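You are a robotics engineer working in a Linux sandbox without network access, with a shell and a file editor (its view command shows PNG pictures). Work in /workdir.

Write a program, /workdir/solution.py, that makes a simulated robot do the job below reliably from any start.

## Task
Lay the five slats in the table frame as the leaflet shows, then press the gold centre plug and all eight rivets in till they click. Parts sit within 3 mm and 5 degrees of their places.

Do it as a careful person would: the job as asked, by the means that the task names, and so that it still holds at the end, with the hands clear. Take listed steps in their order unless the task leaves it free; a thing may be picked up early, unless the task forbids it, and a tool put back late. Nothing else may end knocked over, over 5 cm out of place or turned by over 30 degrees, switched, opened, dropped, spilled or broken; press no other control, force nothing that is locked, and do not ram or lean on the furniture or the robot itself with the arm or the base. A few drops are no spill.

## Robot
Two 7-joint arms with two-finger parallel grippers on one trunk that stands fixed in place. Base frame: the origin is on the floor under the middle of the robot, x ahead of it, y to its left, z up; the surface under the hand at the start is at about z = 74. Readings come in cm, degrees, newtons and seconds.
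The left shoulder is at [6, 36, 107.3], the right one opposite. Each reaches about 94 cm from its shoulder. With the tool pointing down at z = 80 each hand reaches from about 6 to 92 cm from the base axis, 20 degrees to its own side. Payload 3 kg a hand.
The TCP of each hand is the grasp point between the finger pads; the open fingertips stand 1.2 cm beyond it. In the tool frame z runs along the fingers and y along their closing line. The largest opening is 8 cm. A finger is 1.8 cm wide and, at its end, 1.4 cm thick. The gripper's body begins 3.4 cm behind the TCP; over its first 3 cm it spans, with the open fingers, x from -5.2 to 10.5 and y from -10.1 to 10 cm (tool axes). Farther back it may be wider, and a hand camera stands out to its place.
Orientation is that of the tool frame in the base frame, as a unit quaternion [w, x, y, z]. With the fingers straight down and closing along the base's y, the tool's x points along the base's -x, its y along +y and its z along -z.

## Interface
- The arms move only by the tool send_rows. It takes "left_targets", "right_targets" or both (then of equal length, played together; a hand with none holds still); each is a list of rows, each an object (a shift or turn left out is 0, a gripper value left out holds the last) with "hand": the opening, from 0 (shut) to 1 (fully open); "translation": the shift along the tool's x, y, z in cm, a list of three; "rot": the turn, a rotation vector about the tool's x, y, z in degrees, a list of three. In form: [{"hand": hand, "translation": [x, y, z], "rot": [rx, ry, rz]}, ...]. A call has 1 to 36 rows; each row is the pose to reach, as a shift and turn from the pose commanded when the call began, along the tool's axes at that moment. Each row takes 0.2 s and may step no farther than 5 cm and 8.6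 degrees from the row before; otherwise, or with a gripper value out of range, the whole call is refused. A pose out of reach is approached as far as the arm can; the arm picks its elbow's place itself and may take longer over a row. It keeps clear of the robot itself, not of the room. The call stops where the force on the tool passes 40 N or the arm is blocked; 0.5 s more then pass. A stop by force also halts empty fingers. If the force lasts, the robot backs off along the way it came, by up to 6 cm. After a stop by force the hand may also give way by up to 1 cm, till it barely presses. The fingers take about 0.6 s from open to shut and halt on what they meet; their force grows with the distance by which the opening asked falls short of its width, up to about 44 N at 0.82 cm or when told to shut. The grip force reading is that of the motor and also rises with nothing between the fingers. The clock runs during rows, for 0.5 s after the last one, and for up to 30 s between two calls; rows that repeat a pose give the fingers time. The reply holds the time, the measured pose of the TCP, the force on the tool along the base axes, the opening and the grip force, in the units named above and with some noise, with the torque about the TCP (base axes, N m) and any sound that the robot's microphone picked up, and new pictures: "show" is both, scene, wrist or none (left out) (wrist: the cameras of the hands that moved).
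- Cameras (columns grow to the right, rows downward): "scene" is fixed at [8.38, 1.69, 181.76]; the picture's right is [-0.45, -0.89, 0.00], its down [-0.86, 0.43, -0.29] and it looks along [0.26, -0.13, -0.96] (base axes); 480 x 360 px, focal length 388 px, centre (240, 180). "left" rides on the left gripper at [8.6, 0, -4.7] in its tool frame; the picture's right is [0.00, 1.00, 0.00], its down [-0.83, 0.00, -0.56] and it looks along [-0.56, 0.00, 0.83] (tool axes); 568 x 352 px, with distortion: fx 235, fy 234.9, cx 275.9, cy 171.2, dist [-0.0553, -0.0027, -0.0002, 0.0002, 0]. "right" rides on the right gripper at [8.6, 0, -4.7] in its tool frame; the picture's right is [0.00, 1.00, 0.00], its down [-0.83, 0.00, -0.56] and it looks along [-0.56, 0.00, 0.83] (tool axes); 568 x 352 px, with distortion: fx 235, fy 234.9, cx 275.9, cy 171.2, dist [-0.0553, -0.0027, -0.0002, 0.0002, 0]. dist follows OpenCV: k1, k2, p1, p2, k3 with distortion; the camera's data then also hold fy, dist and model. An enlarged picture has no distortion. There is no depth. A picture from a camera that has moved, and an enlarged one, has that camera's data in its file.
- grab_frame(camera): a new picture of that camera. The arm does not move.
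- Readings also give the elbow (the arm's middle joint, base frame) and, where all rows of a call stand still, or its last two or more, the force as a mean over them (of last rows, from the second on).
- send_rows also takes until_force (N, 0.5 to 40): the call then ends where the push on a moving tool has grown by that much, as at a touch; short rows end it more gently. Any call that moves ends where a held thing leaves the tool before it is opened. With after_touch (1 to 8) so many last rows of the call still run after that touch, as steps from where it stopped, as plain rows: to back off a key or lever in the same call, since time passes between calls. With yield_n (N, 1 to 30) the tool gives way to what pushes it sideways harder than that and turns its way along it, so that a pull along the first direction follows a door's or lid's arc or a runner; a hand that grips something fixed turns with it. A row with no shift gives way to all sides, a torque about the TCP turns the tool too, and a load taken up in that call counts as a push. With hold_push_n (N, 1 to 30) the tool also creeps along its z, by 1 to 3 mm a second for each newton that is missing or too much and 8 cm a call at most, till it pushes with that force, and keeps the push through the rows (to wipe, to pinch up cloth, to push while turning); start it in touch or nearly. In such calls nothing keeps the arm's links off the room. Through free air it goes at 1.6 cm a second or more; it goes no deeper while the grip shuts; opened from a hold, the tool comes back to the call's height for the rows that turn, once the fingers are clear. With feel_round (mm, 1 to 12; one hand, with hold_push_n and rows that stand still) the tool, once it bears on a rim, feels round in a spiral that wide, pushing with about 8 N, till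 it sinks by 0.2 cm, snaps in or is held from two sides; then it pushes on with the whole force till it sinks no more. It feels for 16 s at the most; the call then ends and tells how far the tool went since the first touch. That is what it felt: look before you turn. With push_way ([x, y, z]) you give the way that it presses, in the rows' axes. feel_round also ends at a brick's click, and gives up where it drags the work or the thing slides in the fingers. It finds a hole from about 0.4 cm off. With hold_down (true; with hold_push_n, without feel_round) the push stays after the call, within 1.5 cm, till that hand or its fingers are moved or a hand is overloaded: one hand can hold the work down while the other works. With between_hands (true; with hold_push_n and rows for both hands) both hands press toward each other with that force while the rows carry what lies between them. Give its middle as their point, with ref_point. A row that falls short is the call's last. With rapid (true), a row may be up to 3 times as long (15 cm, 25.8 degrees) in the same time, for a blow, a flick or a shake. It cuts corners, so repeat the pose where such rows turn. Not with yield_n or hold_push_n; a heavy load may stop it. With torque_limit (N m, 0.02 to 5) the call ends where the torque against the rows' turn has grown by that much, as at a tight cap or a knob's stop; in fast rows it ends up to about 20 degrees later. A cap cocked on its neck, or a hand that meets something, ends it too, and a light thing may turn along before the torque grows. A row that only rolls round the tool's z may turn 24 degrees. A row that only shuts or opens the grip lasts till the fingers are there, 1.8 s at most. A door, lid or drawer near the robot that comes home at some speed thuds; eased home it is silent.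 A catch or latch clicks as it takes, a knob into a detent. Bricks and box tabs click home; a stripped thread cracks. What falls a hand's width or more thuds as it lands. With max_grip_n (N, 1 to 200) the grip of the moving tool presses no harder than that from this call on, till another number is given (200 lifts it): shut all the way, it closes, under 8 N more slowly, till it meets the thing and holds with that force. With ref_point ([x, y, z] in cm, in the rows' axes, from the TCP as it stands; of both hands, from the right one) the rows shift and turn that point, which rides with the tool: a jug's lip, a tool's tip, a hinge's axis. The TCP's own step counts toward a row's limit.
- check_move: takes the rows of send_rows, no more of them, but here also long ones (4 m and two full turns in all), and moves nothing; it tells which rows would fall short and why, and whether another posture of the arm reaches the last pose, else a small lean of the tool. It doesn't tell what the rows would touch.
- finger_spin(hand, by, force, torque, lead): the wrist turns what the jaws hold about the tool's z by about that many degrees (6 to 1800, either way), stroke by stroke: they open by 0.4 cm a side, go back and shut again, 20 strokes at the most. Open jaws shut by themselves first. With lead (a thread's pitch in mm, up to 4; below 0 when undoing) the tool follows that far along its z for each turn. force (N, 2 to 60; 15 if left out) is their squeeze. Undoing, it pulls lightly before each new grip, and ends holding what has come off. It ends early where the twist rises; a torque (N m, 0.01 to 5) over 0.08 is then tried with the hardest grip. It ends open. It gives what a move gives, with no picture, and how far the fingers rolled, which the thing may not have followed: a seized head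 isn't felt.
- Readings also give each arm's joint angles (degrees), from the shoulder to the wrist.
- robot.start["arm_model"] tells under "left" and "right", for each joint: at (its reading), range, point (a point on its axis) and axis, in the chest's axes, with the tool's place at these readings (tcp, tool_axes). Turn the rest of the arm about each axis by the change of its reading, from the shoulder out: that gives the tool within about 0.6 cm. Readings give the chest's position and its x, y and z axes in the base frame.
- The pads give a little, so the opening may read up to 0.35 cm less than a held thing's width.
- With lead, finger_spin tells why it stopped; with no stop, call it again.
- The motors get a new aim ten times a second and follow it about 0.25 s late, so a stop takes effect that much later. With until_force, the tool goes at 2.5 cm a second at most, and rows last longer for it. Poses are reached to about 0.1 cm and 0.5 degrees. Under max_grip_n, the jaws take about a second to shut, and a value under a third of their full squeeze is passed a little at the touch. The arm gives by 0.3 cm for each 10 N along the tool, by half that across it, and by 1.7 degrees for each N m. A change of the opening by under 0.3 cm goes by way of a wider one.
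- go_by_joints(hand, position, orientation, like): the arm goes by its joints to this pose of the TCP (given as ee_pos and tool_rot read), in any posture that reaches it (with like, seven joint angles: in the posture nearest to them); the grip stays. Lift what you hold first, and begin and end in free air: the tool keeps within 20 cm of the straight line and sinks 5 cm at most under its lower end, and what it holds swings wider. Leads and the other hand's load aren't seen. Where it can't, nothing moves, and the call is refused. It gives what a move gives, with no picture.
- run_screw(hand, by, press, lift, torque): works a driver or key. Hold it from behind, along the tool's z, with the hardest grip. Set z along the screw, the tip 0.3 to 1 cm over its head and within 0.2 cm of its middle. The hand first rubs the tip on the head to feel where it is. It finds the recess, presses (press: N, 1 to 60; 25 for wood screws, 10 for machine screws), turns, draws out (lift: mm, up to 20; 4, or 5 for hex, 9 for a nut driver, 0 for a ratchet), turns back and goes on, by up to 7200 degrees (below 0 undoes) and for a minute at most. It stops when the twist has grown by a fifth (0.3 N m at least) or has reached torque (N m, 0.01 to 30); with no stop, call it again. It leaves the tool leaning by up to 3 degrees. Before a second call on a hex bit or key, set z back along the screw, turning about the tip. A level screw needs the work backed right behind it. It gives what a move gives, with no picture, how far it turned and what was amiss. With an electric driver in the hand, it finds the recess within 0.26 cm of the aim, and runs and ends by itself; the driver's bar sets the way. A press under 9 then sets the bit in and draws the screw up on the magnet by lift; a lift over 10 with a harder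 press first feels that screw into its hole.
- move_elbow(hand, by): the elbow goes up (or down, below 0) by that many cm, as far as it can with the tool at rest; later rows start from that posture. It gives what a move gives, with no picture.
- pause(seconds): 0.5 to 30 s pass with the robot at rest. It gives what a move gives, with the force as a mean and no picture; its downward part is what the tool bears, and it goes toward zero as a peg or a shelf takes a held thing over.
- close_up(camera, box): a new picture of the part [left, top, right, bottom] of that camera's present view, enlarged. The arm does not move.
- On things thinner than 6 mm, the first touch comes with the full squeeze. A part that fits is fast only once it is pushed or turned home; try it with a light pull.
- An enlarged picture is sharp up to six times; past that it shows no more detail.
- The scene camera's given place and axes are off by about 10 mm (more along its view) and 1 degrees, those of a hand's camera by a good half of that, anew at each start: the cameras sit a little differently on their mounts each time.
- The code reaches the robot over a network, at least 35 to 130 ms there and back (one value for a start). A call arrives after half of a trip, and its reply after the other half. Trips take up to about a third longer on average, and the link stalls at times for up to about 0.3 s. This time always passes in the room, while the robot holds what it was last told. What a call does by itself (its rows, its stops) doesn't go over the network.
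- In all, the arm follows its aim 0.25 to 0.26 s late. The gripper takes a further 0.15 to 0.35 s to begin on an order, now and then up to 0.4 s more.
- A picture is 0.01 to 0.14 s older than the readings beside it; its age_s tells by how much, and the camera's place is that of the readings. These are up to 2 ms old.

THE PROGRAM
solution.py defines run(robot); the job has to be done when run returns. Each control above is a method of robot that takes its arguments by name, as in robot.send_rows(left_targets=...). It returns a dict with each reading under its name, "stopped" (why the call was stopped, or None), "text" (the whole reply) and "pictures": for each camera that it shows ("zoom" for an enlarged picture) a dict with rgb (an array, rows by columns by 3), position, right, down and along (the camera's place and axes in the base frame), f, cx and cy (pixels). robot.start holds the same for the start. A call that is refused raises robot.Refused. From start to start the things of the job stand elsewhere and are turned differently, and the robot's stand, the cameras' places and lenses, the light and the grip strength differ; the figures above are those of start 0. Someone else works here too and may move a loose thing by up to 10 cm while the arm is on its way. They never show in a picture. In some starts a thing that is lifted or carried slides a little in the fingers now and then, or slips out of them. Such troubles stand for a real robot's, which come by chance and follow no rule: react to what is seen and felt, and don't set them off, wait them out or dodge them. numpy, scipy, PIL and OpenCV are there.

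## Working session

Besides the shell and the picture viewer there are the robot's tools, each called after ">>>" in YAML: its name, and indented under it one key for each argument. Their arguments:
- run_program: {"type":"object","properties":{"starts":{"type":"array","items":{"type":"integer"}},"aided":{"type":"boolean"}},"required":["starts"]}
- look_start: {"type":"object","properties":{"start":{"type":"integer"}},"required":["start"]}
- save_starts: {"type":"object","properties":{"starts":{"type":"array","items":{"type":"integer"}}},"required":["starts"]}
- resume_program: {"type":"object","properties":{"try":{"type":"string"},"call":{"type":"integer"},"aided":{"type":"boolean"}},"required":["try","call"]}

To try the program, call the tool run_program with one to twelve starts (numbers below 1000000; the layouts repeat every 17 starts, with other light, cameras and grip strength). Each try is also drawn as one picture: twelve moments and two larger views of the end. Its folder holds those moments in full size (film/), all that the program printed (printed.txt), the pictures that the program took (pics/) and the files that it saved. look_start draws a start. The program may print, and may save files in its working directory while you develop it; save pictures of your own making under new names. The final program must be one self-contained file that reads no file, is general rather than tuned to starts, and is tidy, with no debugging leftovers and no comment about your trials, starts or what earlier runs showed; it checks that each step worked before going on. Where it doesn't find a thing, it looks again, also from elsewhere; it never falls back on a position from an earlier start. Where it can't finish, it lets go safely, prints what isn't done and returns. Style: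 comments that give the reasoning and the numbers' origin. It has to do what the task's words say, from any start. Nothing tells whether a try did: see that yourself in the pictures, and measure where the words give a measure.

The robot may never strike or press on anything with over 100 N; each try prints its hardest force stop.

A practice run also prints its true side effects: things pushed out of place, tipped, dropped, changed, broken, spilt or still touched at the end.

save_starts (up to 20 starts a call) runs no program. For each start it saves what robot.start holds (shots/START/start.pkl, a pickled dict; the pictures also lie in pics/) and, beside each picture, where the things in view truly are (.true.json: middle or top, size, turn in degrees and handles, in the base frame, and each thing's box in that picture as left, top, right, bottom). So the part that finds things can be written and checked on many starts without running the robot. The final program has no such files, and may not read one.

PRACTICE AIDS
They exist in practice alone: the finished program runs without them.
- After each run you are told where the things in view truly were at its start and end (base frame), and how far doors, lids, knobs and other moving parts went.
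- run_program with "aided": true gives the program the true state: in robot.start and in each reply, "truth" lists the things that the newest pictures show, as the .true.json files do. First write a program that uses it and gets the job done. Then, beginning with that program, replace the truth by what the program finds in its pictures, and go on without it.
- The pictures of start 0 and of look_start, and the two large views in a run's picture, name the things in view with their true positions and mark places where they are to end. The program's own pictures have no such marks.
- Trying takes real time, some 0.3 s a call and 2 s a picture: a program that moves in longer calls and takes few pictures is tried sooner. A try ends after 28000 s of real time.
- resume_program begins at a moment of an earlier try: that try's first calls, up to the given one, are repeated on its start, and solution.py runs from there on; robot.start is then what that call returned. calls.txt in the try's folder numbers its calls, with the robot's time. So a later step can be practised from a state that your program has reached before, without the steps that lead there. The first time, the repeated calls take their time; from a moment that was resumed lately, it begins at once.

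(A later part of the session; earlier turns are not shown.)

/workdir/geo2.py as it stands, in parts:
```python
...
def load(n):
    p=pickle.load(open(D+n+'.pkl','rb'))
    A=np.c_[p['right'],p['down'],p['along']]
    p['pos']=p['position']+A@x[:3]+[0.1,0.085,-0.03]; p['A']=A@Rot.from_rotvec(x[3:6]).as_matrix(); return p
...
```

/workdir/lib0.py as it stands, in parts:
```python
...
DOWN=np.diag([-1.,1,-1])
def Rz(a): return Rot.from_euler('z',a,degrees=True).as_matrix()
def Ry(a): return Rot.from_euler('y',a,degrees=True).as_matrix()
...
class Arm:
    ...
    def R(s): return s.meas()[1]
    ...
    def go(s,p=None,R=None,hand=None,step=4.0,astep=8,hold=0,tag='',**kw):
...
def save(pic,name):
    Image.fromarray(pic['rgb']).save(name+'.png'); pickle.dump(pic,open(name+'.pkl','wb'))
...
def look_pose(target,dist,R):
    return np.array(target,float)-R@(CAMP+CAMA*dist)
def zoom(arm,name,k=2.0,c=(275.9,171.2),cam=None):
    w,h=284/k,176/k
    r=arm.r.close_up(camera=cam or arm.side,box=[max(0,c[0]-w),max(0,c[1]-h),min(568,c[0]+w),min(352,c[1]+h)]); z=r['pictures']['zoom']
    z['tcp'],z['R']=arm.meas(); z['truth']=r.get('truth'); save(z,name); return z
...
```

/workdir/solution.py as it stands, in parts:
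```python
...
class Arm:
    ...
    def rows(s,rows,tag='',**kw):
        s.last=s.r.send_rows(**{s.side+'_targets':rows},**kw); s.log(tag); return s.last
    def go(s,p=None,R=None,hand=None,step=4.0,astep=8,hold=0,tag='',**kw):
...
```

View /workdir/my/a.png

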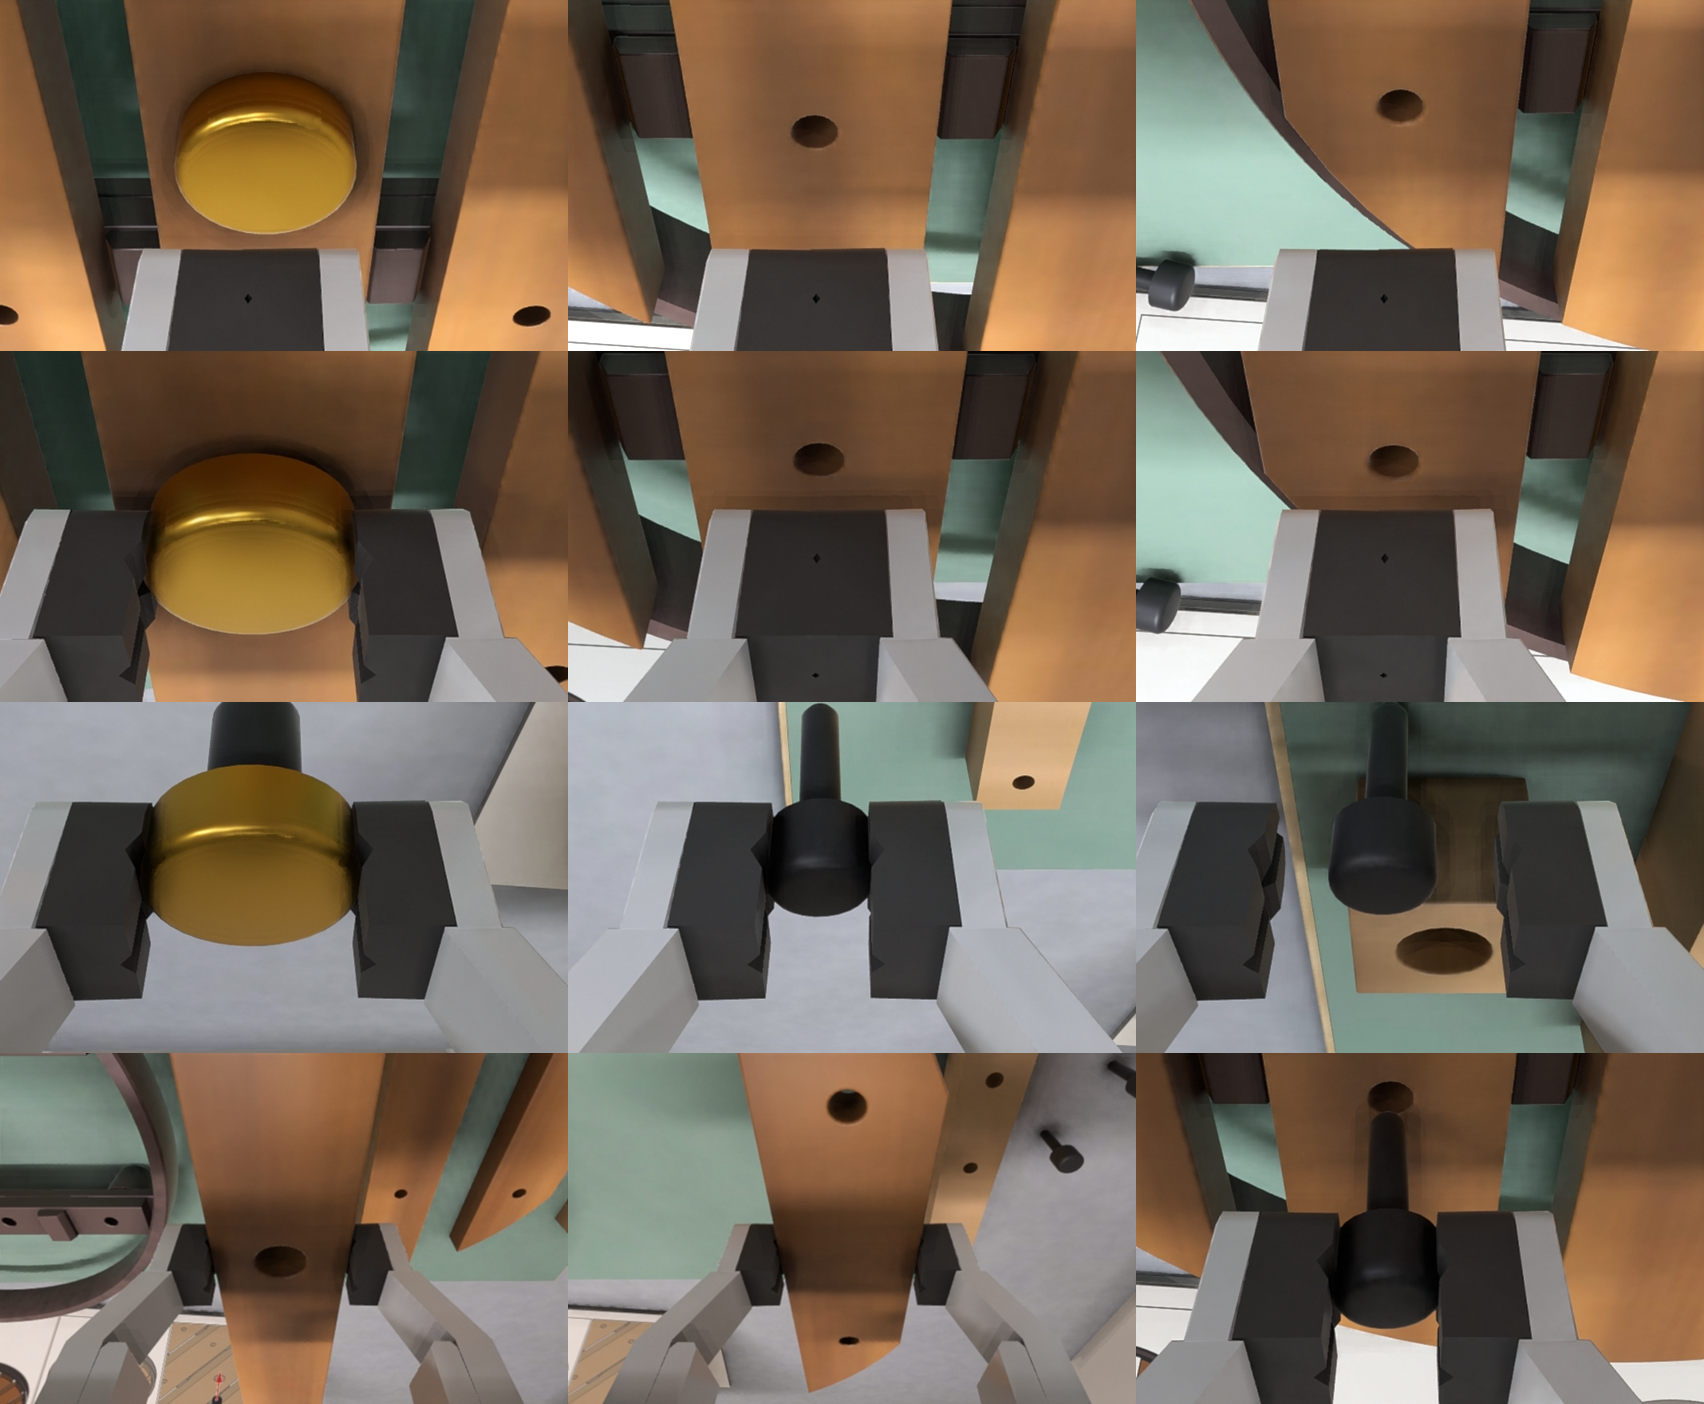

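```bash
cd /workdir; cat lib0.py > solution.py; cat >> solution.py <<'EOF'
def run(robot):
    L=Arm(robot,'left');R=Arm(robot,'right')
    def t(A,p,yaw,tilt):
        r=A.go(p,Rz(yaw)@Ry(tilt)@DOWN); s=A.side
        print(s[0],p,yaw,tilt,'err %.1f'%np.linalg.norm(A.p-p),'el',r[s+'_elbow'],'q',r[s+'_joint angles'])
    R.go([50,-35,105],DOWN)
    for p,yaw,tilt in [([50,25,95],0,0),([40,35,90],0,0),([30,35,84],0,0),([30,42,84],0,0),([30,42,95],0,0),([30,42,95],0,20),([30,20,84],0,0),([50,25,95],0,0),([50,40,88],0,0),([50,40,88],60,0),([50,40,88],120,0),([50,40,88],0,0),([50,40,88],-60,0),([50,40,88],-120,0),([50,40,88],-180,0),([50,40,88],-90,0),([50,40,88],0,0),([50,25,95],0,0),([60,25,88],0,-45),([60,25,88],-90,-45),([60,25,88],0,0),([60,25,88],90,-45),([50,25,95],0,0),([70,0,88],0,0),([50,25,95],0,0)]:
        t(L,p,yaw,tilt)
    r=robot.move_elbow(hand='left',by=5); print(r['text'][:900])
    r=robot.check_move(left_targets=[{'translation':[-25,-35,10]}]); print(r['text'], r.keys())
    r=robot.check_move(left_targets=[{'translation':[-5,0,10]}]); print(r['text'], r.keys())
    for p,yaw,tilt in [([30,-40,84],0,0),([40,-55,84],0,0),([40,-55,84],90,0),([40,-55,84],170,0),([40,-55,84],0,0),([40,-55,84],-90,0),([40,-55,84],-170,0),([50,-35,105],-60,0),([50,-35,105],0,0)]:
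        t(R,p,yaw,tilt)
    # side view of the left hand
    L.go([50,10,100],DOWN,hand=0.2,hold=3)
    Rm=Rz(90)@Ry(-56)@DOWN
    R.go(look_pose([48,10,104],42,Rm),Rm,hold=3); zoom(R,'fi0',2)
    Rm=Rz(90)@Ry(-56)@DOWN
    R.go(look_pose([55,10,104],42,Rm),Rm,hold=3); zoom(R,'fi1',2)
    print(L.last['text'][:100])
EOF
```

```text
(no output)
```

>>> run_program:
  starts: [1,9]
  aided: true

```text
start 1: the program ran to its end; ended at 96 s after 43 calls; force stops 0; side effects: none; picture: runs/006_start1/film.png
truly, at the start (base frame, cm): long teak slat middle [61.0, 27.2, 75.8], turned -90.0 degrees; middling teak slat middle [61.0, 34.2, 75.8], turned 90.0 degrees; middling teak slat middle [61.0, -13.2, 75.8], turned -90.0 degrees; short teak slat middle [61.0, 41.2, 75.8], turned 90.0 degrees; short teak slat middle [61.0, -20.2, 75.8], turned -90.0 degrees; black push rivet middle [62.1, 56.1, 75.5], turned 149.0 degrees; black push rivet middle [50.4, 55.6, 75.5], turned -55.0 degrees; black push rivet middle [56.4, 56.1, 75.5], turned 2.0 degrees; black push rivet middle [61.3, 51.9, 75.5], turned -64.0 degrees; black push rivet middle [56.1, -38.7, 75.5], turned -80.0 degrees; black push rivet middle [62.5, -36.6, 75.5], turned 110.0 degrees; black push rivet middle [45.6, -22.4, 76.6], turned -76.0 degrees; black push rivet middle [52.8, -37.8, 75.5], turned 30.0 degrees; gold centre plug middle [62.3, -30.5, 76.7], turned 76.0 degrees; side table frame middle [61.0, 7.0, 77.1], turned -90.0 degrees; table job board middle [61.0, 7.0, 75.7], turned -90.0 degrees
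truly, at the end (base frame, cm): long teak slat middle [61.0, 27.2, 75.8], turned -90.0 degrees; middling teak slat middle [61.0, 34.2, 75.8], turned 90.0 degrees; middling teak slat middle [61.0, -13.2, 75.8], turned -90.0 degrees; short teak slat middle [61.0, 41.2, 75.8], turned 90.0 degrees; short teak slat middle [61.0, -20.2, 75.8], turned -90.0 degrees; black push rivet middle [62.1, 56.1, 75.5], turned 149.0 degrees; black push rivet middle [50.4, 55.6, 75.5], turned -55.0 degrees; black push rivet middle [56.4, 56.1, 75.5], turned 2.0 degrees; black push rivet middle [61.3, 51.9, 75.5], turned -64.0 degrees; black push rivet middle [56.1, -38.7, 75.5], turned -80.0 degrees; black push rivet middle [62.5, -36.6, 75.5], turned 110.0 degrees; black push rivet middle [45.6, -22.4, 76.6], turned -76.0 degrees; black push rivet middle [52.8, -37.8, 75.5], turned 30.0 degrees; gold centre plug middle [62.3, -30.5, 76.7], turned 76.0 degrees; side table frame middle [61.0, 7.0, 77.1], turned -90.0 degrees; table job board middle [61.0, 7.0, 75.7], turned -90.0 degrees
09.32] q [-88.0, -83.2, 100.2, 113.4, 41.7, 66.9, 83.7]
l [50, 25, 95] 0 0 err 0.1 el [7.14, 18.89, 134.98] q [-66.8, -30.8, 81.4, 142.3, 41.1, 50.6, -15.8]
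l [70, 0, 88] 0 0 err 0.2 el [25.01, 11.81, 118.49] q [-115.7, -61.1, 126.3, 75.4, 49.3, 68.1, 7.1]
l [50, 25, 95] 0 0 err 0.3 el [7.69, 19.83, 135.62] q [-65.9, -28.6, 80.9, 142.9, 39.7, 49.0, -14.6]
t: 58.4
left_ee_pos: [49.94, 24.9, 94.72]
left_tool_rot: [0.003, 0.0, 1.0, -0.004]
left_wrist_force: [0.6, -0.3, -0.3]
left_moment: [-0.02, 0.06, 0.01]
left_finger_gap: 8.02
left_grip_force: 0.0
left_joint angles: [-45.0, -9.9, 59.8, 144.9, 13.9, 40.6, 3.9]
left_elbow: [9.9, 29.95, 138.98]
right_ee_pos: [49.91, -35.0, 104.92]
right_tool_rot: [0.0, 0.0, 1.0, 0.0]
right_wrist_force: [0.2, 0.1, -0.2]
right_moment: [0.01, 0.0, -0.01]
right_finger_gap: 7.99
right_grip_force: 0.0
right_joint angles: [2.8, -17.2, -1.4, 140.7, -0.5, 56.5, 1.7]
right_elbow: [4.46, -36.54, 139.85]
chest position: [0.03, 0.02, 107.29]
chest axes: [[1.0, 0.0, 0.0], [0.0, 1.0, -0.0002], [0.0, 0.0002, 1.0]]
left hand would fall short: row 1 (row 1: the arm is stretched; short by 2.3 cm and 0.0 degrees; no clear posture reaches the last pose from here; it does with the tool turned by [0.0, -30.0, 0.0] degrees about the base axes) dict_keys(['stopped', 'text', 'left hand would fall short', 'truth', 'pictures'])
every row is in reach dict_keys(['stopped', 'text', 'every row is in reach', 'truth', 'pictures'])
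r [30, -40, 84] 0 0 err 2.3 el [-0.33, -4.07, 110.15] q [-64.3, -84.2, 91.0, 173.9, 90.4, 84.1, -58.3]
r [40, -55, 84] 0 0 err 0.1 el [25.4, -10.12, 111.49] q [-112.3, -80.9, 94.9, 150.4, 89.6, 80.0, -82.3]
r [40, -55, 84] 90 0 err 0.1 el [25.28, -9.83, 111.75] q [-111.7, -80.7, 95.2, 150.6, 89.8, 79.0, -171.8]
r [40, -55, 84] 170 0 err 0.1 el [16.25, -38.25, 138.33] q [-152.6, -5.5, 126.5, 157.7, 13.0, 19.7, -208.3]
r [40, -55, 84] 0 0 err 0.1 el [21.44, -26.63, 134.29] q [-121.7, -27.3, 102.9, 153.7, 56.7, 32.7, -68.7]
r [40, -55, 84] -90 0 err 0.1 el [23.39, -19.95, 129.34] q [-117.3, -42.8, 99.8, 151.8, 69.8, 45.4, 13.7]
r [40, -55, 84] -170 0 err 0.1 el [24.4, -16.04, 125.55] q [-115.1, -52.5, 98.0, 151.2, 76.0, 54.1, 90.8]
r [50, -35, 105] -60 0 err 0.1 el [7.01, -14.84, 132.03] q [-72.3, -44.9, 65.0, 137.4, 42.3, 71.3, 28.2]
r [50, -35, 105] 0 0 err 0.1 el [5.76, -20.12, 136.01] q [-62.6, -34.1, 58.8, 138.6, 32.0, 64.6, -24.1]
t: 90.2
left_ee_pos: [50.13, 10.06, 99.95]
left_tool_rot: [0.0, -0.003, 1.0, 0.002]
left_wrist_force

start 9: the program ran to its end; ended at 95 s after 43 calls; force stops 0; side effects: none; picture: runs/006_start9/film.png
truly, at the start (base frame, cm): long teak slat middle [61.0, 27.2, 75.8], turned -90.0 degrees; middling teak slat middle [61.0, 34.2, 75.8], turned 90.0 degrees; middling teak slat middle [61.0, -13.2, 75.8], turned -90.0 degrees; short teak slat middle [61.0, 41.2, 75.8], turned 90.0 degrees; short teak slat middle [67.3, -21.3, 75.8], turned 101.0 degrees; black push rivet middle [46.3, 45.4, 76.6], turned -73.0 degrees; black push rivet middle [43.8, 30.4, 75.3], turned -158.0 degrees; black push rivet middle [45.4, 39.2, 76.6], turned 84.0 degrees; black push rivet middle [67.4, 53.3, 75.5], turned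 67.0 degrees; black push rivet middle [64.2, -41.5, 75.5], turned 107.0 degrees; black push rivet middle [77.3, -29.1, 76.6], turned 42.0 degrees; black push rivet middle [49.9, -32.7, 76.6], turned 46.0 degrees; black push rivet middle [63.1, -29.4, 76.7], turned 111.0 degrees; gold centre plug middle [45.8, -25.8, 76.6], turned -78.0 degrees; side table frame middle [61.0, 7.0, 77.1], turned -90.0 degrees; table job board middle [61.0, 7.0, 75.7], turned -90.0 degrees
truly, at the end (base frame, cm): long teak slat middle [61.0, 27.2, 75.8], turned -90.0 degrees; middling teak slat middle [61.0, 34.2, 75.8], turned 90.0 degrees; middling teak slat middle [61.0, -13.2, 75.8], turned -90.0 degrees; short teak slat middle [61.0, 41.2, 75.8], turned 90.0 degrees; short teak slat middle [67.3, -21.3, 75.8], turned 101.0 degrees; black push rivet middle [46.3, 45.4, 76.6], turned -73.0 degrees; black push rivet middle [43.8, 30.4, 75.3], turned -158.0 degrees; black push rivet middle [45.4, 39.2, 76.6], turned 84.0 degrees; black push rivet middle [67.4, 53.3, 75.5], turned 67.0 degrees; black push rivet middle [64.2, -41.5, 75.5], turned 107.0 degrees; black push rivet middle [77.3, -29.1, 76.6], turned 42.0 degrees; black push rivet middle [49.9, -32.7, 76.6], turned 46.0 degrees; black push rivet middle [63.1, -29.4, 76.7], turned 111.0 degrees; gold centre plug middle [45.8, -25.8, 76.6], turned -78.0 degrees; side table frame middle [61.0, 7.0, 77.1], turned -90.0 degrees; table job board middle [61.0, 7.0, 75.7], turned -90.0 degrees
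06, 3.95, 108.77] q [-88.0, -84.4, 99.7, 113.2, 42.9, 67.4, 83.0]
l [50, 25, 95] 0 0 err 0.2 el [7.81, 18.48, 134.5] q [-67.6, -31.7, 81.7, 142.0, 41.9, 51.5, -17.0]
l [70, 0, 88] 0 0 err 0.5 el [24.95, 11.71, 118.0] q [-115.1, -61.5, 125.2, 75.0, 50.5, 68.5, 7.2]
l [50, 25, 95] 0 0 err 0.7 el [7.84, 19.42, 135.36] q [-67.4, -30.2, 82.1, 142.8, 41.1, 49.6, -15.9]
t: 58.6
left_ee_pos: [49.9, 25.29, 94.44]
left_tool_rot: [0.0, 0.002, 1.0, -0.001]
left_wrist_force: [-0.2, -0.2, 0.1]
left_moment: [-0.01, -0.02, 0.02]
left_finger_gap: 8.0
left_grip_force: 0.2
left_joint angles: [-56.5, -14.1, 71.3, 144.6, 20.4, 41.9, -1.4]
left_elbow: [9.68, 27.57, 138.63]
right_ee_pos: [50.06, -34.84, 104.99]
right_tool_rot: [0.0, 0.0, 1.0, 0.0]
right_wrist_force: [0.3, 0.1, 1.0]
right_moment: [-0.04, 0.01, 0.0]
right_finger_gap: 7.98
right_grip_force: 0.1
right_joint angles: [4.8, -16.9, -3.2, 140.3, -1.1, 56.6, 2.3]
right_elbow: [4.53, -36.79, 139.9]
chest position: [0.01, 0.01, 107.32]
chest axes: [[1.0, 0.0, 0.0], [0.0, 1.0, 0.0], [0.0, 0.0, 1.0]]
left hand would fall short: row 1 (row 1: the arm is stretched; short by 2.1 cm and 0.0 degrees; no clear posture reaches the last pose from here; it does with the tool turned by [0.0, -30.0, 0.0] degrees about the base axes) dict_keys(['stopped', 'text', 'left hand would fall short', 'truth', 'pictures'])
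every row is in reach dict_keys(['stopped', 'text', 'every row is in reach', 'truth', 'pictures'])
r [30, -40, 84] 0 0 err 2.3 el [0.3, -3.88, 110.4] q [-65.0, -84.3, 90.9, 173.8, 89.9, 84.1, -58.8]
r [40, -55, 84] 0 0 err 0.4 el [25.12, -9.95, 111.72] q [-111.6, -81.0, 94.6, 150.4, 89.5, 80.1, -81.4]
r [40, -55, 84] 90 0 err 0.3 el [24.97, -9.69, 111.06] q [-111.7, -81.3, 95.5, 150.6, 90.6, 79.7, -172.3]
r [40, -55, 84] 170 0 err 0.1 el [15.78, -38.14, 138.36] q [-150.8, -5.3, 124.5, 158.0, 12.5, 19.3, -208.0]
r [40, -55, 84] 0 0 err 0.0 el [21.54, -26.34, 134.64] q [-121.7, -27.7, 102.6, 153.4, 56.5, 33.7, -68.5]
r [40, -55, 84] -90 0 err 0.1 el [23.54, -19.3, 129.15] q [-116.9, -43.6, 99.6, 151.8, 70.7, 45.9, 13.1]
r [40, -55, 84] -170 0 err 0.1 el [24.55, -16.05, 125.59] q [-115.2, -52.8, 98.2, 151.2, 76.2, 54.1, 90.9]
r [50, -35, 105] -60 0 err 0.3 el [7.07, -14.45, 131.89] q [-72.7, -45.4, 64.8, 137.2, 42.6, 72.1, 27.3]
r [50, -35, 105] 0 0 err 0.3 el [5.78, -20.37, 136.03] q [-62.5, -33.6, 59.0, 138.4, 31.6, 64.6, -23.4]
t: 89.5
left_ee_pos: [49.92, 9.73, 100.42]
left_tool_rot: [0.001, 0.001, 1.0, 0.003]
left_wrist_forc
```

```bash
cd /workdir; ls -d runs/*; cat runs/*_start1/printed.txt | cut -c1-220
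```

```text
runs/002_start15
runs/003_start15
runs/004_start15
runs/005_start15
runs/006_start1
runs/006_start9
l [50, 25, 95] 0 0 err 0.0 el [10.94, 34.22, 139.66] q [5.5, -5.2, 8.6, 144.7, 1.2, 40.6, 13.3]
l [40, 35, 90] 0 0 err 0.1 el [4.74, 35.89, 140.06] q [0.6, -16.6, 1.2, 166.7, 1.0, 29.7, 0.9]
l [30, 35, 84] 0 0 err 2.0 el [-5.39, 6.17, 113.95] q [-54.5, -77.8, 91.6, 173.6, 89.8, 77.5, -47.9]
l [30, 42, 84] 0 0 err 6.7 el [-4.62, 5.79, 114.01] q [-55.7, -77.6, 91.7, 173.7, 89.9, 77.3, -49.2]
l [30, 42, 95] 0 0 err 11.2 el [-4.52, 5.15, 109.05] q [-56.8, -86.3, 91.6, 173.7, 90.8, 86.4, -50.4]
l [30, 42, 95] 0 20 err 0.1 el [7.49, 4.17, 114.38] q [-78.8, -81.5, 71.6, 161.5, 52.6, 97.0, -61.9]
l [30, 20, 84] 0 0 err 0.2 el [-17.18, 12.68, 111.5] q [-30.7, -81.4, 94.3, 168.0, 92.5, 80.9, -18.6]
l [50, 25, 95] 0 0 err 0.1 el [7.11, 4.21, 115.04] q [-76.8, -78.4, 80.3, 137.6, 74.7, 87.9, -35.0]
l [50, 40, 88] 0 0 err 0.1 el [16.85, 5.83, 114.51] q [-94.8, -77.5, 90.2, 141.7, 82.6, 80.3, -55.8]
l [50, 40, 88] 60 0 err 0.1 el [16.56, 5.68, 113.14] q [-94.5, -79.8, 89.8, 141.6, 83.5, 81.9, 4.1]
l [50, 40, 88] 120 0 err 0.1 el [16.85, 5.5, 111.67] q [-95.1, -82.0, 89.3, 141.1, 84.2, 84.3, 63.9]
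l [50, 40, 88] 0 0 err 0.0 el [16.93, 6.11, 113.86] q [-95.1, -77.7, 90.1, 141.3, 82.1, 80.6, -56.0]
l [50, 40, 88] -60 0 err 0.1 el [17.01, 6.6, 115.43] q [-94.8, -74.5, 90.6, 141.8, 80.9, 77.4, -115.3]
l [50, 40, 88] -120 0 err 0.1 el [16.96, 7.09, 118.03] q [-94.9, -70.0, 91.4, 141.6, 78.3, 73.8, -174.7]
l [50, 40, 88] -180 0 err 0.1 el [16.55, 26.55, 136.94] q [-102.5, -18.0, 101.7, 147.1, 33.2, 33.6, -209.0]
l [50, 40, 88] -90 0 err 0.1 el [16.46, 19.54, 133.64] q [-98.2, -31.8, 98.0, 145.1, 50.9, 42.2, -130.4]
l [50, 40, 88] 0 0 err 0.1 el [16.8, 12.36, 127.24] q [-96.0, -49.1, 95.0, 142.9, 65.6, 55.8, -49.6]
l [50, 25, 95] 0 0 err 0.1 el [6.21, 10.08, 127.07] q [-72.0, -52.9, 83.0, 139.7, 59.2, 66.6, -27.8]
l [60, 25, 88] 0 -45 err 0.0 el [9.96, 5.37, 117.72] q [-82.2, -66.5, 107.0, 135.4, 132.4, 30.8, -67.7]
l [60, 25, 88] -90 -45 err 0.0 el [24.71, 10.98, 116.67] q [-111.5, -70.6, 97.9, 122.6, 105.3, 108.7, -140.2]
l [60, 25, 88] 0 0 err 0.1 el [16.28, 5.07, 110.89] q [-94.0, -83.3, 91.1, 120.4, 84.6, 85.5, -34.0]
l [60, 25, 88] 90 -45 err 0.1 el [13.17, 4.35, 109.32] q [-88.0, -83.2, 100.2, 113.4, 41.7, 66.9, 83.7]
l [50, 25, 95] 0 0 err 0.1 el [7.14, 18.89, 134.98] q [-66.8, -30.8, 81.4, 142.3, 41.1, 50.6, -15.8]
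l [70, 0, 88] 0 0 err 0.2 el [25.01, 11.81, 118.49] q [-115.7, -61.1, 126.3, 75.4, 49.3, 68.1, 7.1]
l [50, 25, 95] 0 0 err 0.3 el [7.69, 19.83, 135.62] q [-65.9, -28.6, 80.9, 142.9, 39.7, 49.0, -14.6]
t: 58.4
left_ee_pos: [49.94, 24.9, 94.72]
left_tool_rot: [0.003, 0.0, 1.0, -0.004]
left_wrist_force: [0.6, -0.3, -0.3]
left_moment: [-0.02, 0.06, 0.01]
left_finger_gap: 8.02
left_grip_force: 0.0
left_joint angles: [-45.0, -9.9, 59.8, 144.9, 13.9, 40.6, 3.9]
left_elbow: [9.9, 29.95, 138.98]
right_ee_pos: [49.91, -35.0, 104.92]
right_tool_rot: [0.0, 0.0, 1.0, 0.0]
right_wrist_force: [0.2, 0.1, -0.2]
right_moment: [0.01, 0.0, -0.01]
right_finger_gap: 7.99
right_grip_force: 0.0
right_joint angles: [2.8, -17.2, -1.4, 140.7, -0.5, 56.5, 1.7]
right_elbow: [4.46, -36.54, 139.85]
chest position: [0.03, 0.02, 107.29]
chest axes: [[1.0, 0.0, 0.0], [0.0, 1.0, -0.0002], [0.0, 0.0002, 1.0]]
left hand would fall short: row 1 (row 1: the arm is stretched; short by 2.3 cm and 0.0 degrees; no clear posture reaches the last pose from here; it does with the tool turned by [0.0, -30.0, 0.0] degrees about the base 
every row is in reach dict_keys(['stopped', 'text', 'every row is in reach', 'truth', 'pictures'])
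r [30, -40, 84] 0 0 err 2.3 el [-0.33, -4.07, 110.15] q [-64.3, -84.2, 91.0, 173.9, 90.4, 84.1, -58.3]
r [40, -55, 84] 0 0 err 0.1 el [25.4, -10.12, 111.49] q [-112.3, -80.9, 94.9, 150.4, 89.6, 80.0, -82.3]
r [40, -55, 84] 90 0 err 0.1 el [25.28, -9.83, 111.75] q [-111.7, -80.7, 95.2, 150.6, 89.8, 79.0, -171.8]
r [40, -55, 84] 170 0 err 0.1 el [16.25, -38.25, 138.33] q [-152.6, -5.5, 126.5, 157.7, 13.0, 19.7, -208.3]
r [40, -55, 84] 0 0 err 0.1 el [21.44, -26.63, 134.29] q [-121.7, -27.3, 102.9, 153.7, 56.7, 32.7, -68.7]
r [40, -55, 84] -90 0 err 0.1 el [23.39, -19.95, 129.34] q [-117.3, -42.8, 99.8, 151.8, 69.8, 45.4, 13.7]
r [40, -55, 84] -170 0 err 0.1 el [24.4, -16.04, 125.55] q [-115.1, -52.5, 98.0, 151.2, 76.0, 54.1, 90.8]
r [50, -35, 105] -60 0 err 0.1 el [7.01, -14.84, 132.03] q [-72.3, -44.9, 65.0, 137.4, 42.3, 71.3, 28.2]
r [50, -35, 105] 0 0 err 0.1 el [5.76, -20.12, 136.01] q [-62.6, -34.1, 58.8, 138.6, 32.0, 64.6, -24.1]
t: 90.2
left_ee_pos: [50.13, 10.06, 99.95]
left_tool_rot: [0.0, -0.003, 1.0, 0.002]
left_wrist_force
```

```bash
cd /workdir; python3 - <<'EOF'
import pickle,numpy as np,cv2
from PIL import Image
out=[]
for n in('fi0','fi1'):
    p=pickle.load(open(f'runs/006_start1/{n}.pkl','rb'))
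    S=22
    X,Z=np.meshgrid(np.arange(-16*S,14*S)/S,np.arange(20*S,-4*S,-1)/S)
    d=np.stack([50.13+X,X*0+10.06,99.95+Z],-1)-p['position']; z=d@p['along']
    im=cv2.remap(p['rgb'],(p['cx']+p['f']*(d@p['right'])/z).astype('f'),(p['cy']+p['f']*(d@p['down'])/z).astype('f'),cv2.INTER_CUBIC)
    for gx in range(-16,14,2):
        for gz in range(-4,20,2): cv2.circle(im,((gx+16)*S,(20-gz)*S),2,(255,0,0) if gx and gz else (0,0,255),-1)
    out.append(im); print(p['position'])
Image.fromarray(np.hstack(out)).save('my/a.png')
EOF
```

```text
[ 48.07 -32.07 103.89]
[ 54.92 -32.09 103.93]
```

View /workdir/my/a.png

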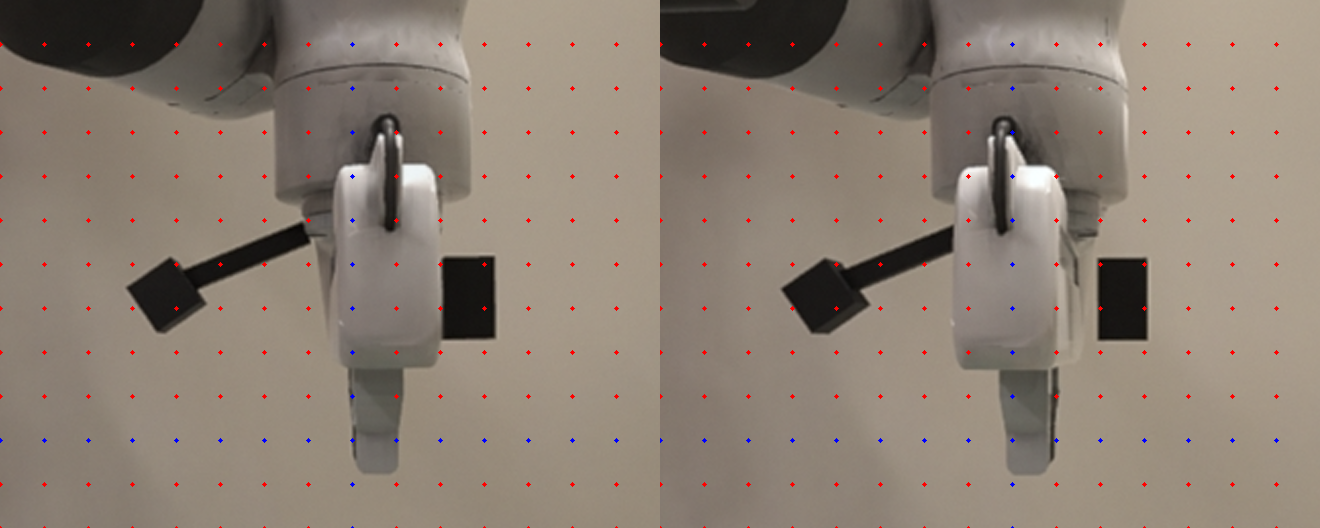

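```bash
cd /workdir; mkdir -p src; cat > src/a_core.py <<'EOF'
"""Builds the side table top: five slats, the centre plug and eight rivets.

Both hand cameras are first calibrated on the frame's holes. Every part is then
found by fitting its known shape to pictures from two places, is measured again
in the fingers before it is set down, and is checked where it ends.
Lengths are in cm, angles in degrees, forces in N; poses are in the base frame.
"""
import math

import cv2
import numpy as np
from scipy import ndimage
from scipy.optimize import least_squares
from scipy.spatial import cKDTree
from scipy.spatial.transform import Rotation

# ---------------------------------------------------------------- geometry

EX, EY, UP = np.eye(3)
DOWN = np.diag([-1.0, 1.0, -1.0])  # fingers down, camera on the robot's side


def unit(v):
    v = np.asarray(v, float)
    return v / np.maximum(np.linalg.norm(v, axis=-1, keepdims=True), 1e-9)


def turn(vector):
    """Rotation matrix of a rotation vector in degrees."""
    return cv2.Rodrigues(np.radians(np.asarray(vector, float)))[0]


def turn_vector(matrix):
    return Rotation.from_matrix(matrix).as_rotvec(degrees=True)


def angle_between(a, b):
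    return math.degrees(math.acos(np.clip(unit(a) @ unit(b), -1, 1)))


def swing(a, b):
    """Rotation vector of the shortest turn that takes direction a to b."""
    return unit(np.cross(a, b)) * angle_between(a, b)


def wrap(angle):
    return (angle + 180) % 360 - 180


def heading(v):
    return math.degrees(math.atan2(v[1], v[0]))


class Pose:
    """A place p and axes R; a * b is the pose b given in a's axes."""

    def __init__(self, p=(0, 0, 0), R=np.eye(3)):
        self.p, self.R = np.array(p, float), np.array(R, float)

    def __mul__(self, other):
        return Pose(self.p + self.R @ other.p, self.R @ other.R)

    def inverse(self):
        return Pose(-self.R.T @ self.p, self.R.T)

    def to_base(self, points):
        return np.asarray(points, float) @ self.R.T + self.p

    def to_local(self, points):
        return (np.asarray(points, float) - self.p) @ self.R

    def shifted(self, by):
        return Pose(self.p + by, self.R)

    def raised(self, by):
        return self.shifted(by * UP)

    def backed(self, by):
        """A tool pose drawn back along its fingers."""
        return self.shifted(-by * self.R[:, 2])

    def nudged(self, step):
        """Shifted by step[:3] and turned by step[3:6], both in its own axes."""
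        return self * Pose(step[:3], turn(step[3:6]))


def tool_axes(yaw, tilt=0.0):
    """Fingers down, turned by yaw; a positive tilt lowers the camera's side."""
    return turn(yaw * UP) @ turn(tilt * EY) @ DOWN


class Trouble(Exception):
    """A step did not work; the caller looks again and retries."""


# ---------------------------------------------------------------- the arms

FINGER_TIP = 1.2  # the fingertips stand this far beyond the TCP
FULL_OPENING = 8.0

# Link lengths from robot.start["arm_model"]: shoulder to elbow, elbow to wrist,
# the wrist's offset from the tool's axis, and from there down to the TCP.
UPPER_ARM, FOREARM, WRIST_OFFSET, HAND_LENGTH = 32.66, 39.28, 8.8, 20.7
FOREARM_KINK = 12.1  # between the line from elbow to wrist and the forearm's roll axis
# Shoulder to wrist. Folded closer (elbow joint past 169) the arm throws its
# elbow sideways, where the wall is; the upper limit is an all but straight arm.
WRIST_RANGE = (24.2, 70.9)
LAST_JOINT_MIDDLE, LAST_JOINT_SWING = -45.0, 154.0  # -209 to 119, less 10 each way


class Robot:
    """The robot's controls, its newest readings and the sounds it has heard."""

    def __init__(self, controls):
        self.controls = controls
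        self.readings = controls.start
        self.sounds = []
        self.left, self.right = Arm(self, "left"), Arm(self, "right")
        self.arms = (self.left, self.right)

    def call(self, name, **arguments):
        self.readings = getattr(self.controls, name)(**arguments)
        for line in self.readings["text"].splitlines():
            if line.startswith("heard:"):
                self.sounds += line[6:].replace(",", " ").split()
        return self.readings["stopped"]


class Arm:
    def __init__(self, robot, side):
        self.robot, self.side = robot, side
        self.sign = 1 if side == "left" else -1
        start = robot.readings
        chest = Pose(start["chest position"], np.array(start["chest axes"]).T)
        self.shoulder = chest.to_base(start["arm_model"][side]["point"][0])
        picture = start["pictures"][side]
        axes = np.column_stack([picture[k] for k in ("right", "down", "along")])
        axes = Rotation.from_matrix(axes).as_matrix()
        self.mount = self.pose.inverse() * Pose(picture["position"], axes)
        self.lens = {k: float(picture[k]) for k in ("f", "cx", "cy")}
        self.distortion = float(picture.get("dist", [0.0])[0])
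        self.picture_size = np.array(picture["rgb"].shape[1::-1], float)

    def reading(self, name):
        return np.array(self.robot.readings[f"{self.side}_{name}"], float)

    @property
    def pose(self):
        w, x, y, z = self.reading("tool_rot")
        return Pose(self.reading("ee_pos"), Rotation.from_quat([x, y, z, w]).as_matrix())

    @property
    def gap(self):
        return float(self.reading("finger_gap"))

    def yaw_and_lean(self, pose):
        """Splits the tool's axes into a yaw and a lean away from the vertical.

        The yaw is counted within the last joint's range, so that going
        straight from one yaw to another never runs into that joint's stop.
        """
        lean = swing(-UP, pose.R[:, 2])
        yaw = heading(-(turn(-lean) @ pose.R)[:, 0])
        middle = heading(pose.p - self.shoulder) + self.sign * LAST_JOINT_MIDDLE
        return middle + wrap(yaw - middle), lean

    def reaches(self, pose):
        """Whether the pose is in easy reach with the elbow upright."""
        along = pose.R[:, 2]
        hand = pose.p - HAND_LENGTH * along - self.shoulder
        forearm = unit(hand * [1, 1, 0])
        for _ in range(5):  # the wrist's offset lies in the plane of forearm and tool
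            offset = unit(forearm - (forearm @ along) * along)
            wrist = hand - WRIST_OFFSET * offset
            span = np.linalg.norm(wrist)
            cosine = (span**2 + FOREARM**2 - UPPER_ARM**2) / (2 * span * FOREARM)
            slope = math.asin(wrist[2] / span) - math.acos(np.clip(cosine, -1, 1))
            slope -= math.radians(FOREARM_KINK)
            forearm = math.cos(slope) * unit(wrist * [1, 1, 0]) + math.sin(slope) * UP
        last_joint = self.sign * heading([-pose.R[:, 0] @ offset, -pose.R[:, 1] @ offset])
        return (WRIST_RANGE[0] < span < WRIST_RANGE[1]
                and angle_between(forearm, along) > 12  # a straight wrist flips over
                and abs(wrap(last_joint - LAST_JOINT_MIDDLE)) < LAST_JOINT_SWING)

    def line(self, start, end, step=3.5, turn_step=7.5):
        """Poses from start to end, one a row, easing in and out on long ways."""
        (yaw0, lean0), (yaw1, lean1) = self.yaw_and_lean(start), self.yaw_and_lean(end)
        sweep = math.hypot(yaw1 - yaw0, np.linalg.norm(lean1 - lean0))
        count = max(1, math.ceil(max(np.linalg.norm(end.p - start.p) / step, sweep / turn_step)))
        shares = np.ones(count) if count < 3 else np.r_[0.5, np.ones(count - 1), 0.5]
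        return [Pose(start.p + s * (end.p - start.p),
                     turn(lean0 + s * (lean1 - lean0)) @ tool_axes(yaw0 + s * (yaw1 - yaw0)))
                for s in np.cumsum(shares) / shares.sum()]

    def play(self, poses, opening=None, **options):
        """Runs through the poses, one a row; returns why it stopped early, or None.

        Rows count from the commanded pose but are worked out from the measured
        one, so each call also takes out the error that the last one left.
        """
        while poses:
            back, rows = self.pose.inverse(), []
            for pose in poses[:36]:
                step = back * pose
                rotation = turn_vector(step.R)
                if np.linalg.norm(rotation) > 160:  # rotation vectors wrap round at 180
                    break
                rows.append({"translation": step.p.tolist(), "rot": rotation.tolist()})
                if opening is not None:
                    rows[-1]["hand"] = float(np.clip(opening / FULL_OPENING, 0, 1))
            stopped = self.robot.call("send_rows", **{f"{self.side}_targets": rows}, **options)
            if stopped:
                return stopped
            poses = poses[len(rows):]
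            if poses:
                poses = self.line(self.pose, poses[0]) + poses[1:]
        return None

    def move(self, *stations, step=3.5, rest=1, **options):
        """Moves in straight lines through the stations, then rests some rows."""
        poses, last = [], self.pose
        for station in stations:
            poses += self.line(last, station, step)
            last = station
        return self.play(poses + [last] * rest, **options)

    def settle_at(self, pose, within=0.04):
        """Corrects what is left of the way to a pose in free air."""
        for _ in range(3):
            if (np.linalg.norm(self.pose.p - pose.p) < within
                    and np.linalg.norm(turn_vector(pose.R.T @ self.pose.R)) < 0.3):
                break
            stopped = self.move(pose)
            if stopped:
                raise Trouble(stopped)

    def fingers(self, opening, rows=3, **options):
        return self.play([self.pose] * rows, opening, **options)

    def aimed_at(self, target, axes, distance):
        """The tool's pose with these axes that has the target on the camera's axis."""
        return Pose(target - axes @ (self.mount.p + distance * self.mount.R[:, 2]), axes)

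    def picture(self, points):
        """A picture enlarged to the part of the view that holds these points."""
        seen = (self.pose * self.mount).to_local(points)
        seen = seen[:, :2] / np.maximum(seen[:, 2:], 1.0)
        seen *= 1 + self.distortion * np.minimum((seen**2).sum(1, keepdims=True), 2.0)
        pixels = seen * self.lens["f"] + [self.lens["cx"], self.lens["cy"]]
        size = self.picture_size
        low, high = np.clip(pixels.min(0), 0, size), np.clip(pixels.max(0), 0, size)
        half = size / 2 * max(((high - low) / size).max(), 1 / 6)  # sharp up to six times
        middle = np.clip((low + high) / 2, half, size - half)
        box = np.clip(np.r_[middle - half, middle + half], 0, np.r_[size, size])
        reply = self.robot.controls.close_up(camera=self.side, box=box.tolist())
        return View(self, reply["pictures"]["zoom"])
EOF
cat > src/dev_collect.py <<'EOF'
import pickle
np.set_printoptions(precision=2,suppress=True,linewidth=200)
class View:
    def __init__(s,arm,pic): s.d=dict(pic=pic,side=arm.side,p=arm.pose.p,R=arm.pose.R,mp=arm.mount.p,mR=arm.mount.R,gap=arm.gap)
def box(c,h): return np.array(c)+np.array([[a,b,d] for a in(-1,1) for b in(-1,1) for d in(-1,1)])*h
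def run(controls):
    robot=Robot(controls); out=[]; T={}
    def note(r):
        for t in r.get('truth') or []: T[(t['name'],round(t['centre'][0]),round(t['centre'][1]))]=t
    note(controls.start)
    cu=controls.close_up
    last={}
    def close_up(**k):
        r=cu(**k); last['t']=r.get('truth'); note(r); return r
    controls.close_up=close_up
    def shot(arm,tag,pts):
        v=arm.picture(pts); v.d['tag']=tag; v.d['truth']=last['t']; out.append(v.d)
        print(tag,arm.side,'el',arm.reading('elbow'),arm.reading('joint angles'))
    def go(arm,pose,**k):
        s=arm.move(pose,rest=2,**k)
        if s: print('STOP',s)
        e=np.linalg.norm(arm.pose.p-pose.p)
        if e>0.2: print('err',e)
    F=np.array([t for t in T.values() if 'frame' in t['name']][0]['centre']); F[2]=78.5
    def park(a): go(a,Pose([50,a.sign*36,104],DOWN))
    park(robot.right)
    L=robot.left
    go(L,Pose([50,12,112],tool_axes(0,15))); shot(L,'over',box([55,0,76],[40,50,0]))
    for arm in robot.arms:
        n=0
        for yaw,tilts,d in [(0,(20,10,0),24),(55,(5,-5),22),(0,(-20,-10),21),(-55,(5,-5),22)]:
            for t in tilts:
                pose=arm.aimed_at(F,tool_axes(yaw,t),d)
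                if arm.reaches(pose):
                    go(arm,pose); shot(arm,'cal',box(F,[6.5,12.5,0])); break
            else: print('no cal view',yaw)
        s=arm.sign
        for dx,dy in [(-2,27),(-2,44),(10,36)]:
            for t in (20,25,15,10,0,-10):
                pose=arm.aimed_at(F+[dx,s*dy,-3.5],tool_axes(0,t),38)
                if arm.reaches(pose):
                    go(arm,pose); shot(arm,'survey',box(F+[4,s*38,-3],[27,25,0])); break
            else: print('no survey view')
        things=[t for t in T.values() if ('rivet' in t['name'] or 'plug' in t['name'] or 'slat' in t['name']) and (t['centre'][1]-F[1])*s>0]
        for t in things:
            c=np.array(t['centre']); slat='slat' in t['name']
            az=heading(c-arm.shoulder)
            for k,yaws in enumerate([(s*45,s*30,-s*45,s*20),(0,az,-s*15)]):
                ok=False
                for tilt in (0,10,20,30):
                    for yaw in yaws:
                        ax=turn(az*UP)@turn(tilt*EY)@turn((yaw-az)*UP)@DOWN
                        pose=arm.aimed_at(c,ax,26 if slat else 17)
                        if arm.reaches(pose) and pose.p[1]-F[1]<49.5: ok=True;break
                    if ok:break
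                if not ok: print('no view',t['name'],c); continue
                go(arm,pose); shot(arm,'%s %.1f %.1f'%(t['name'],c[0],c[1]),box(c,[15,6,0] if slat else [4,4,1.5]))
        park(arm)
    pickle.dump(dict(views=out,truth=list(T.values()),start={k:v for k,v in controls.start.items() if k!='pictures'}),open('data.pkl','wb'))
EOF
cat src/a_core.py src/dev_collect.py > solution.py
```

```text
(no output)
```

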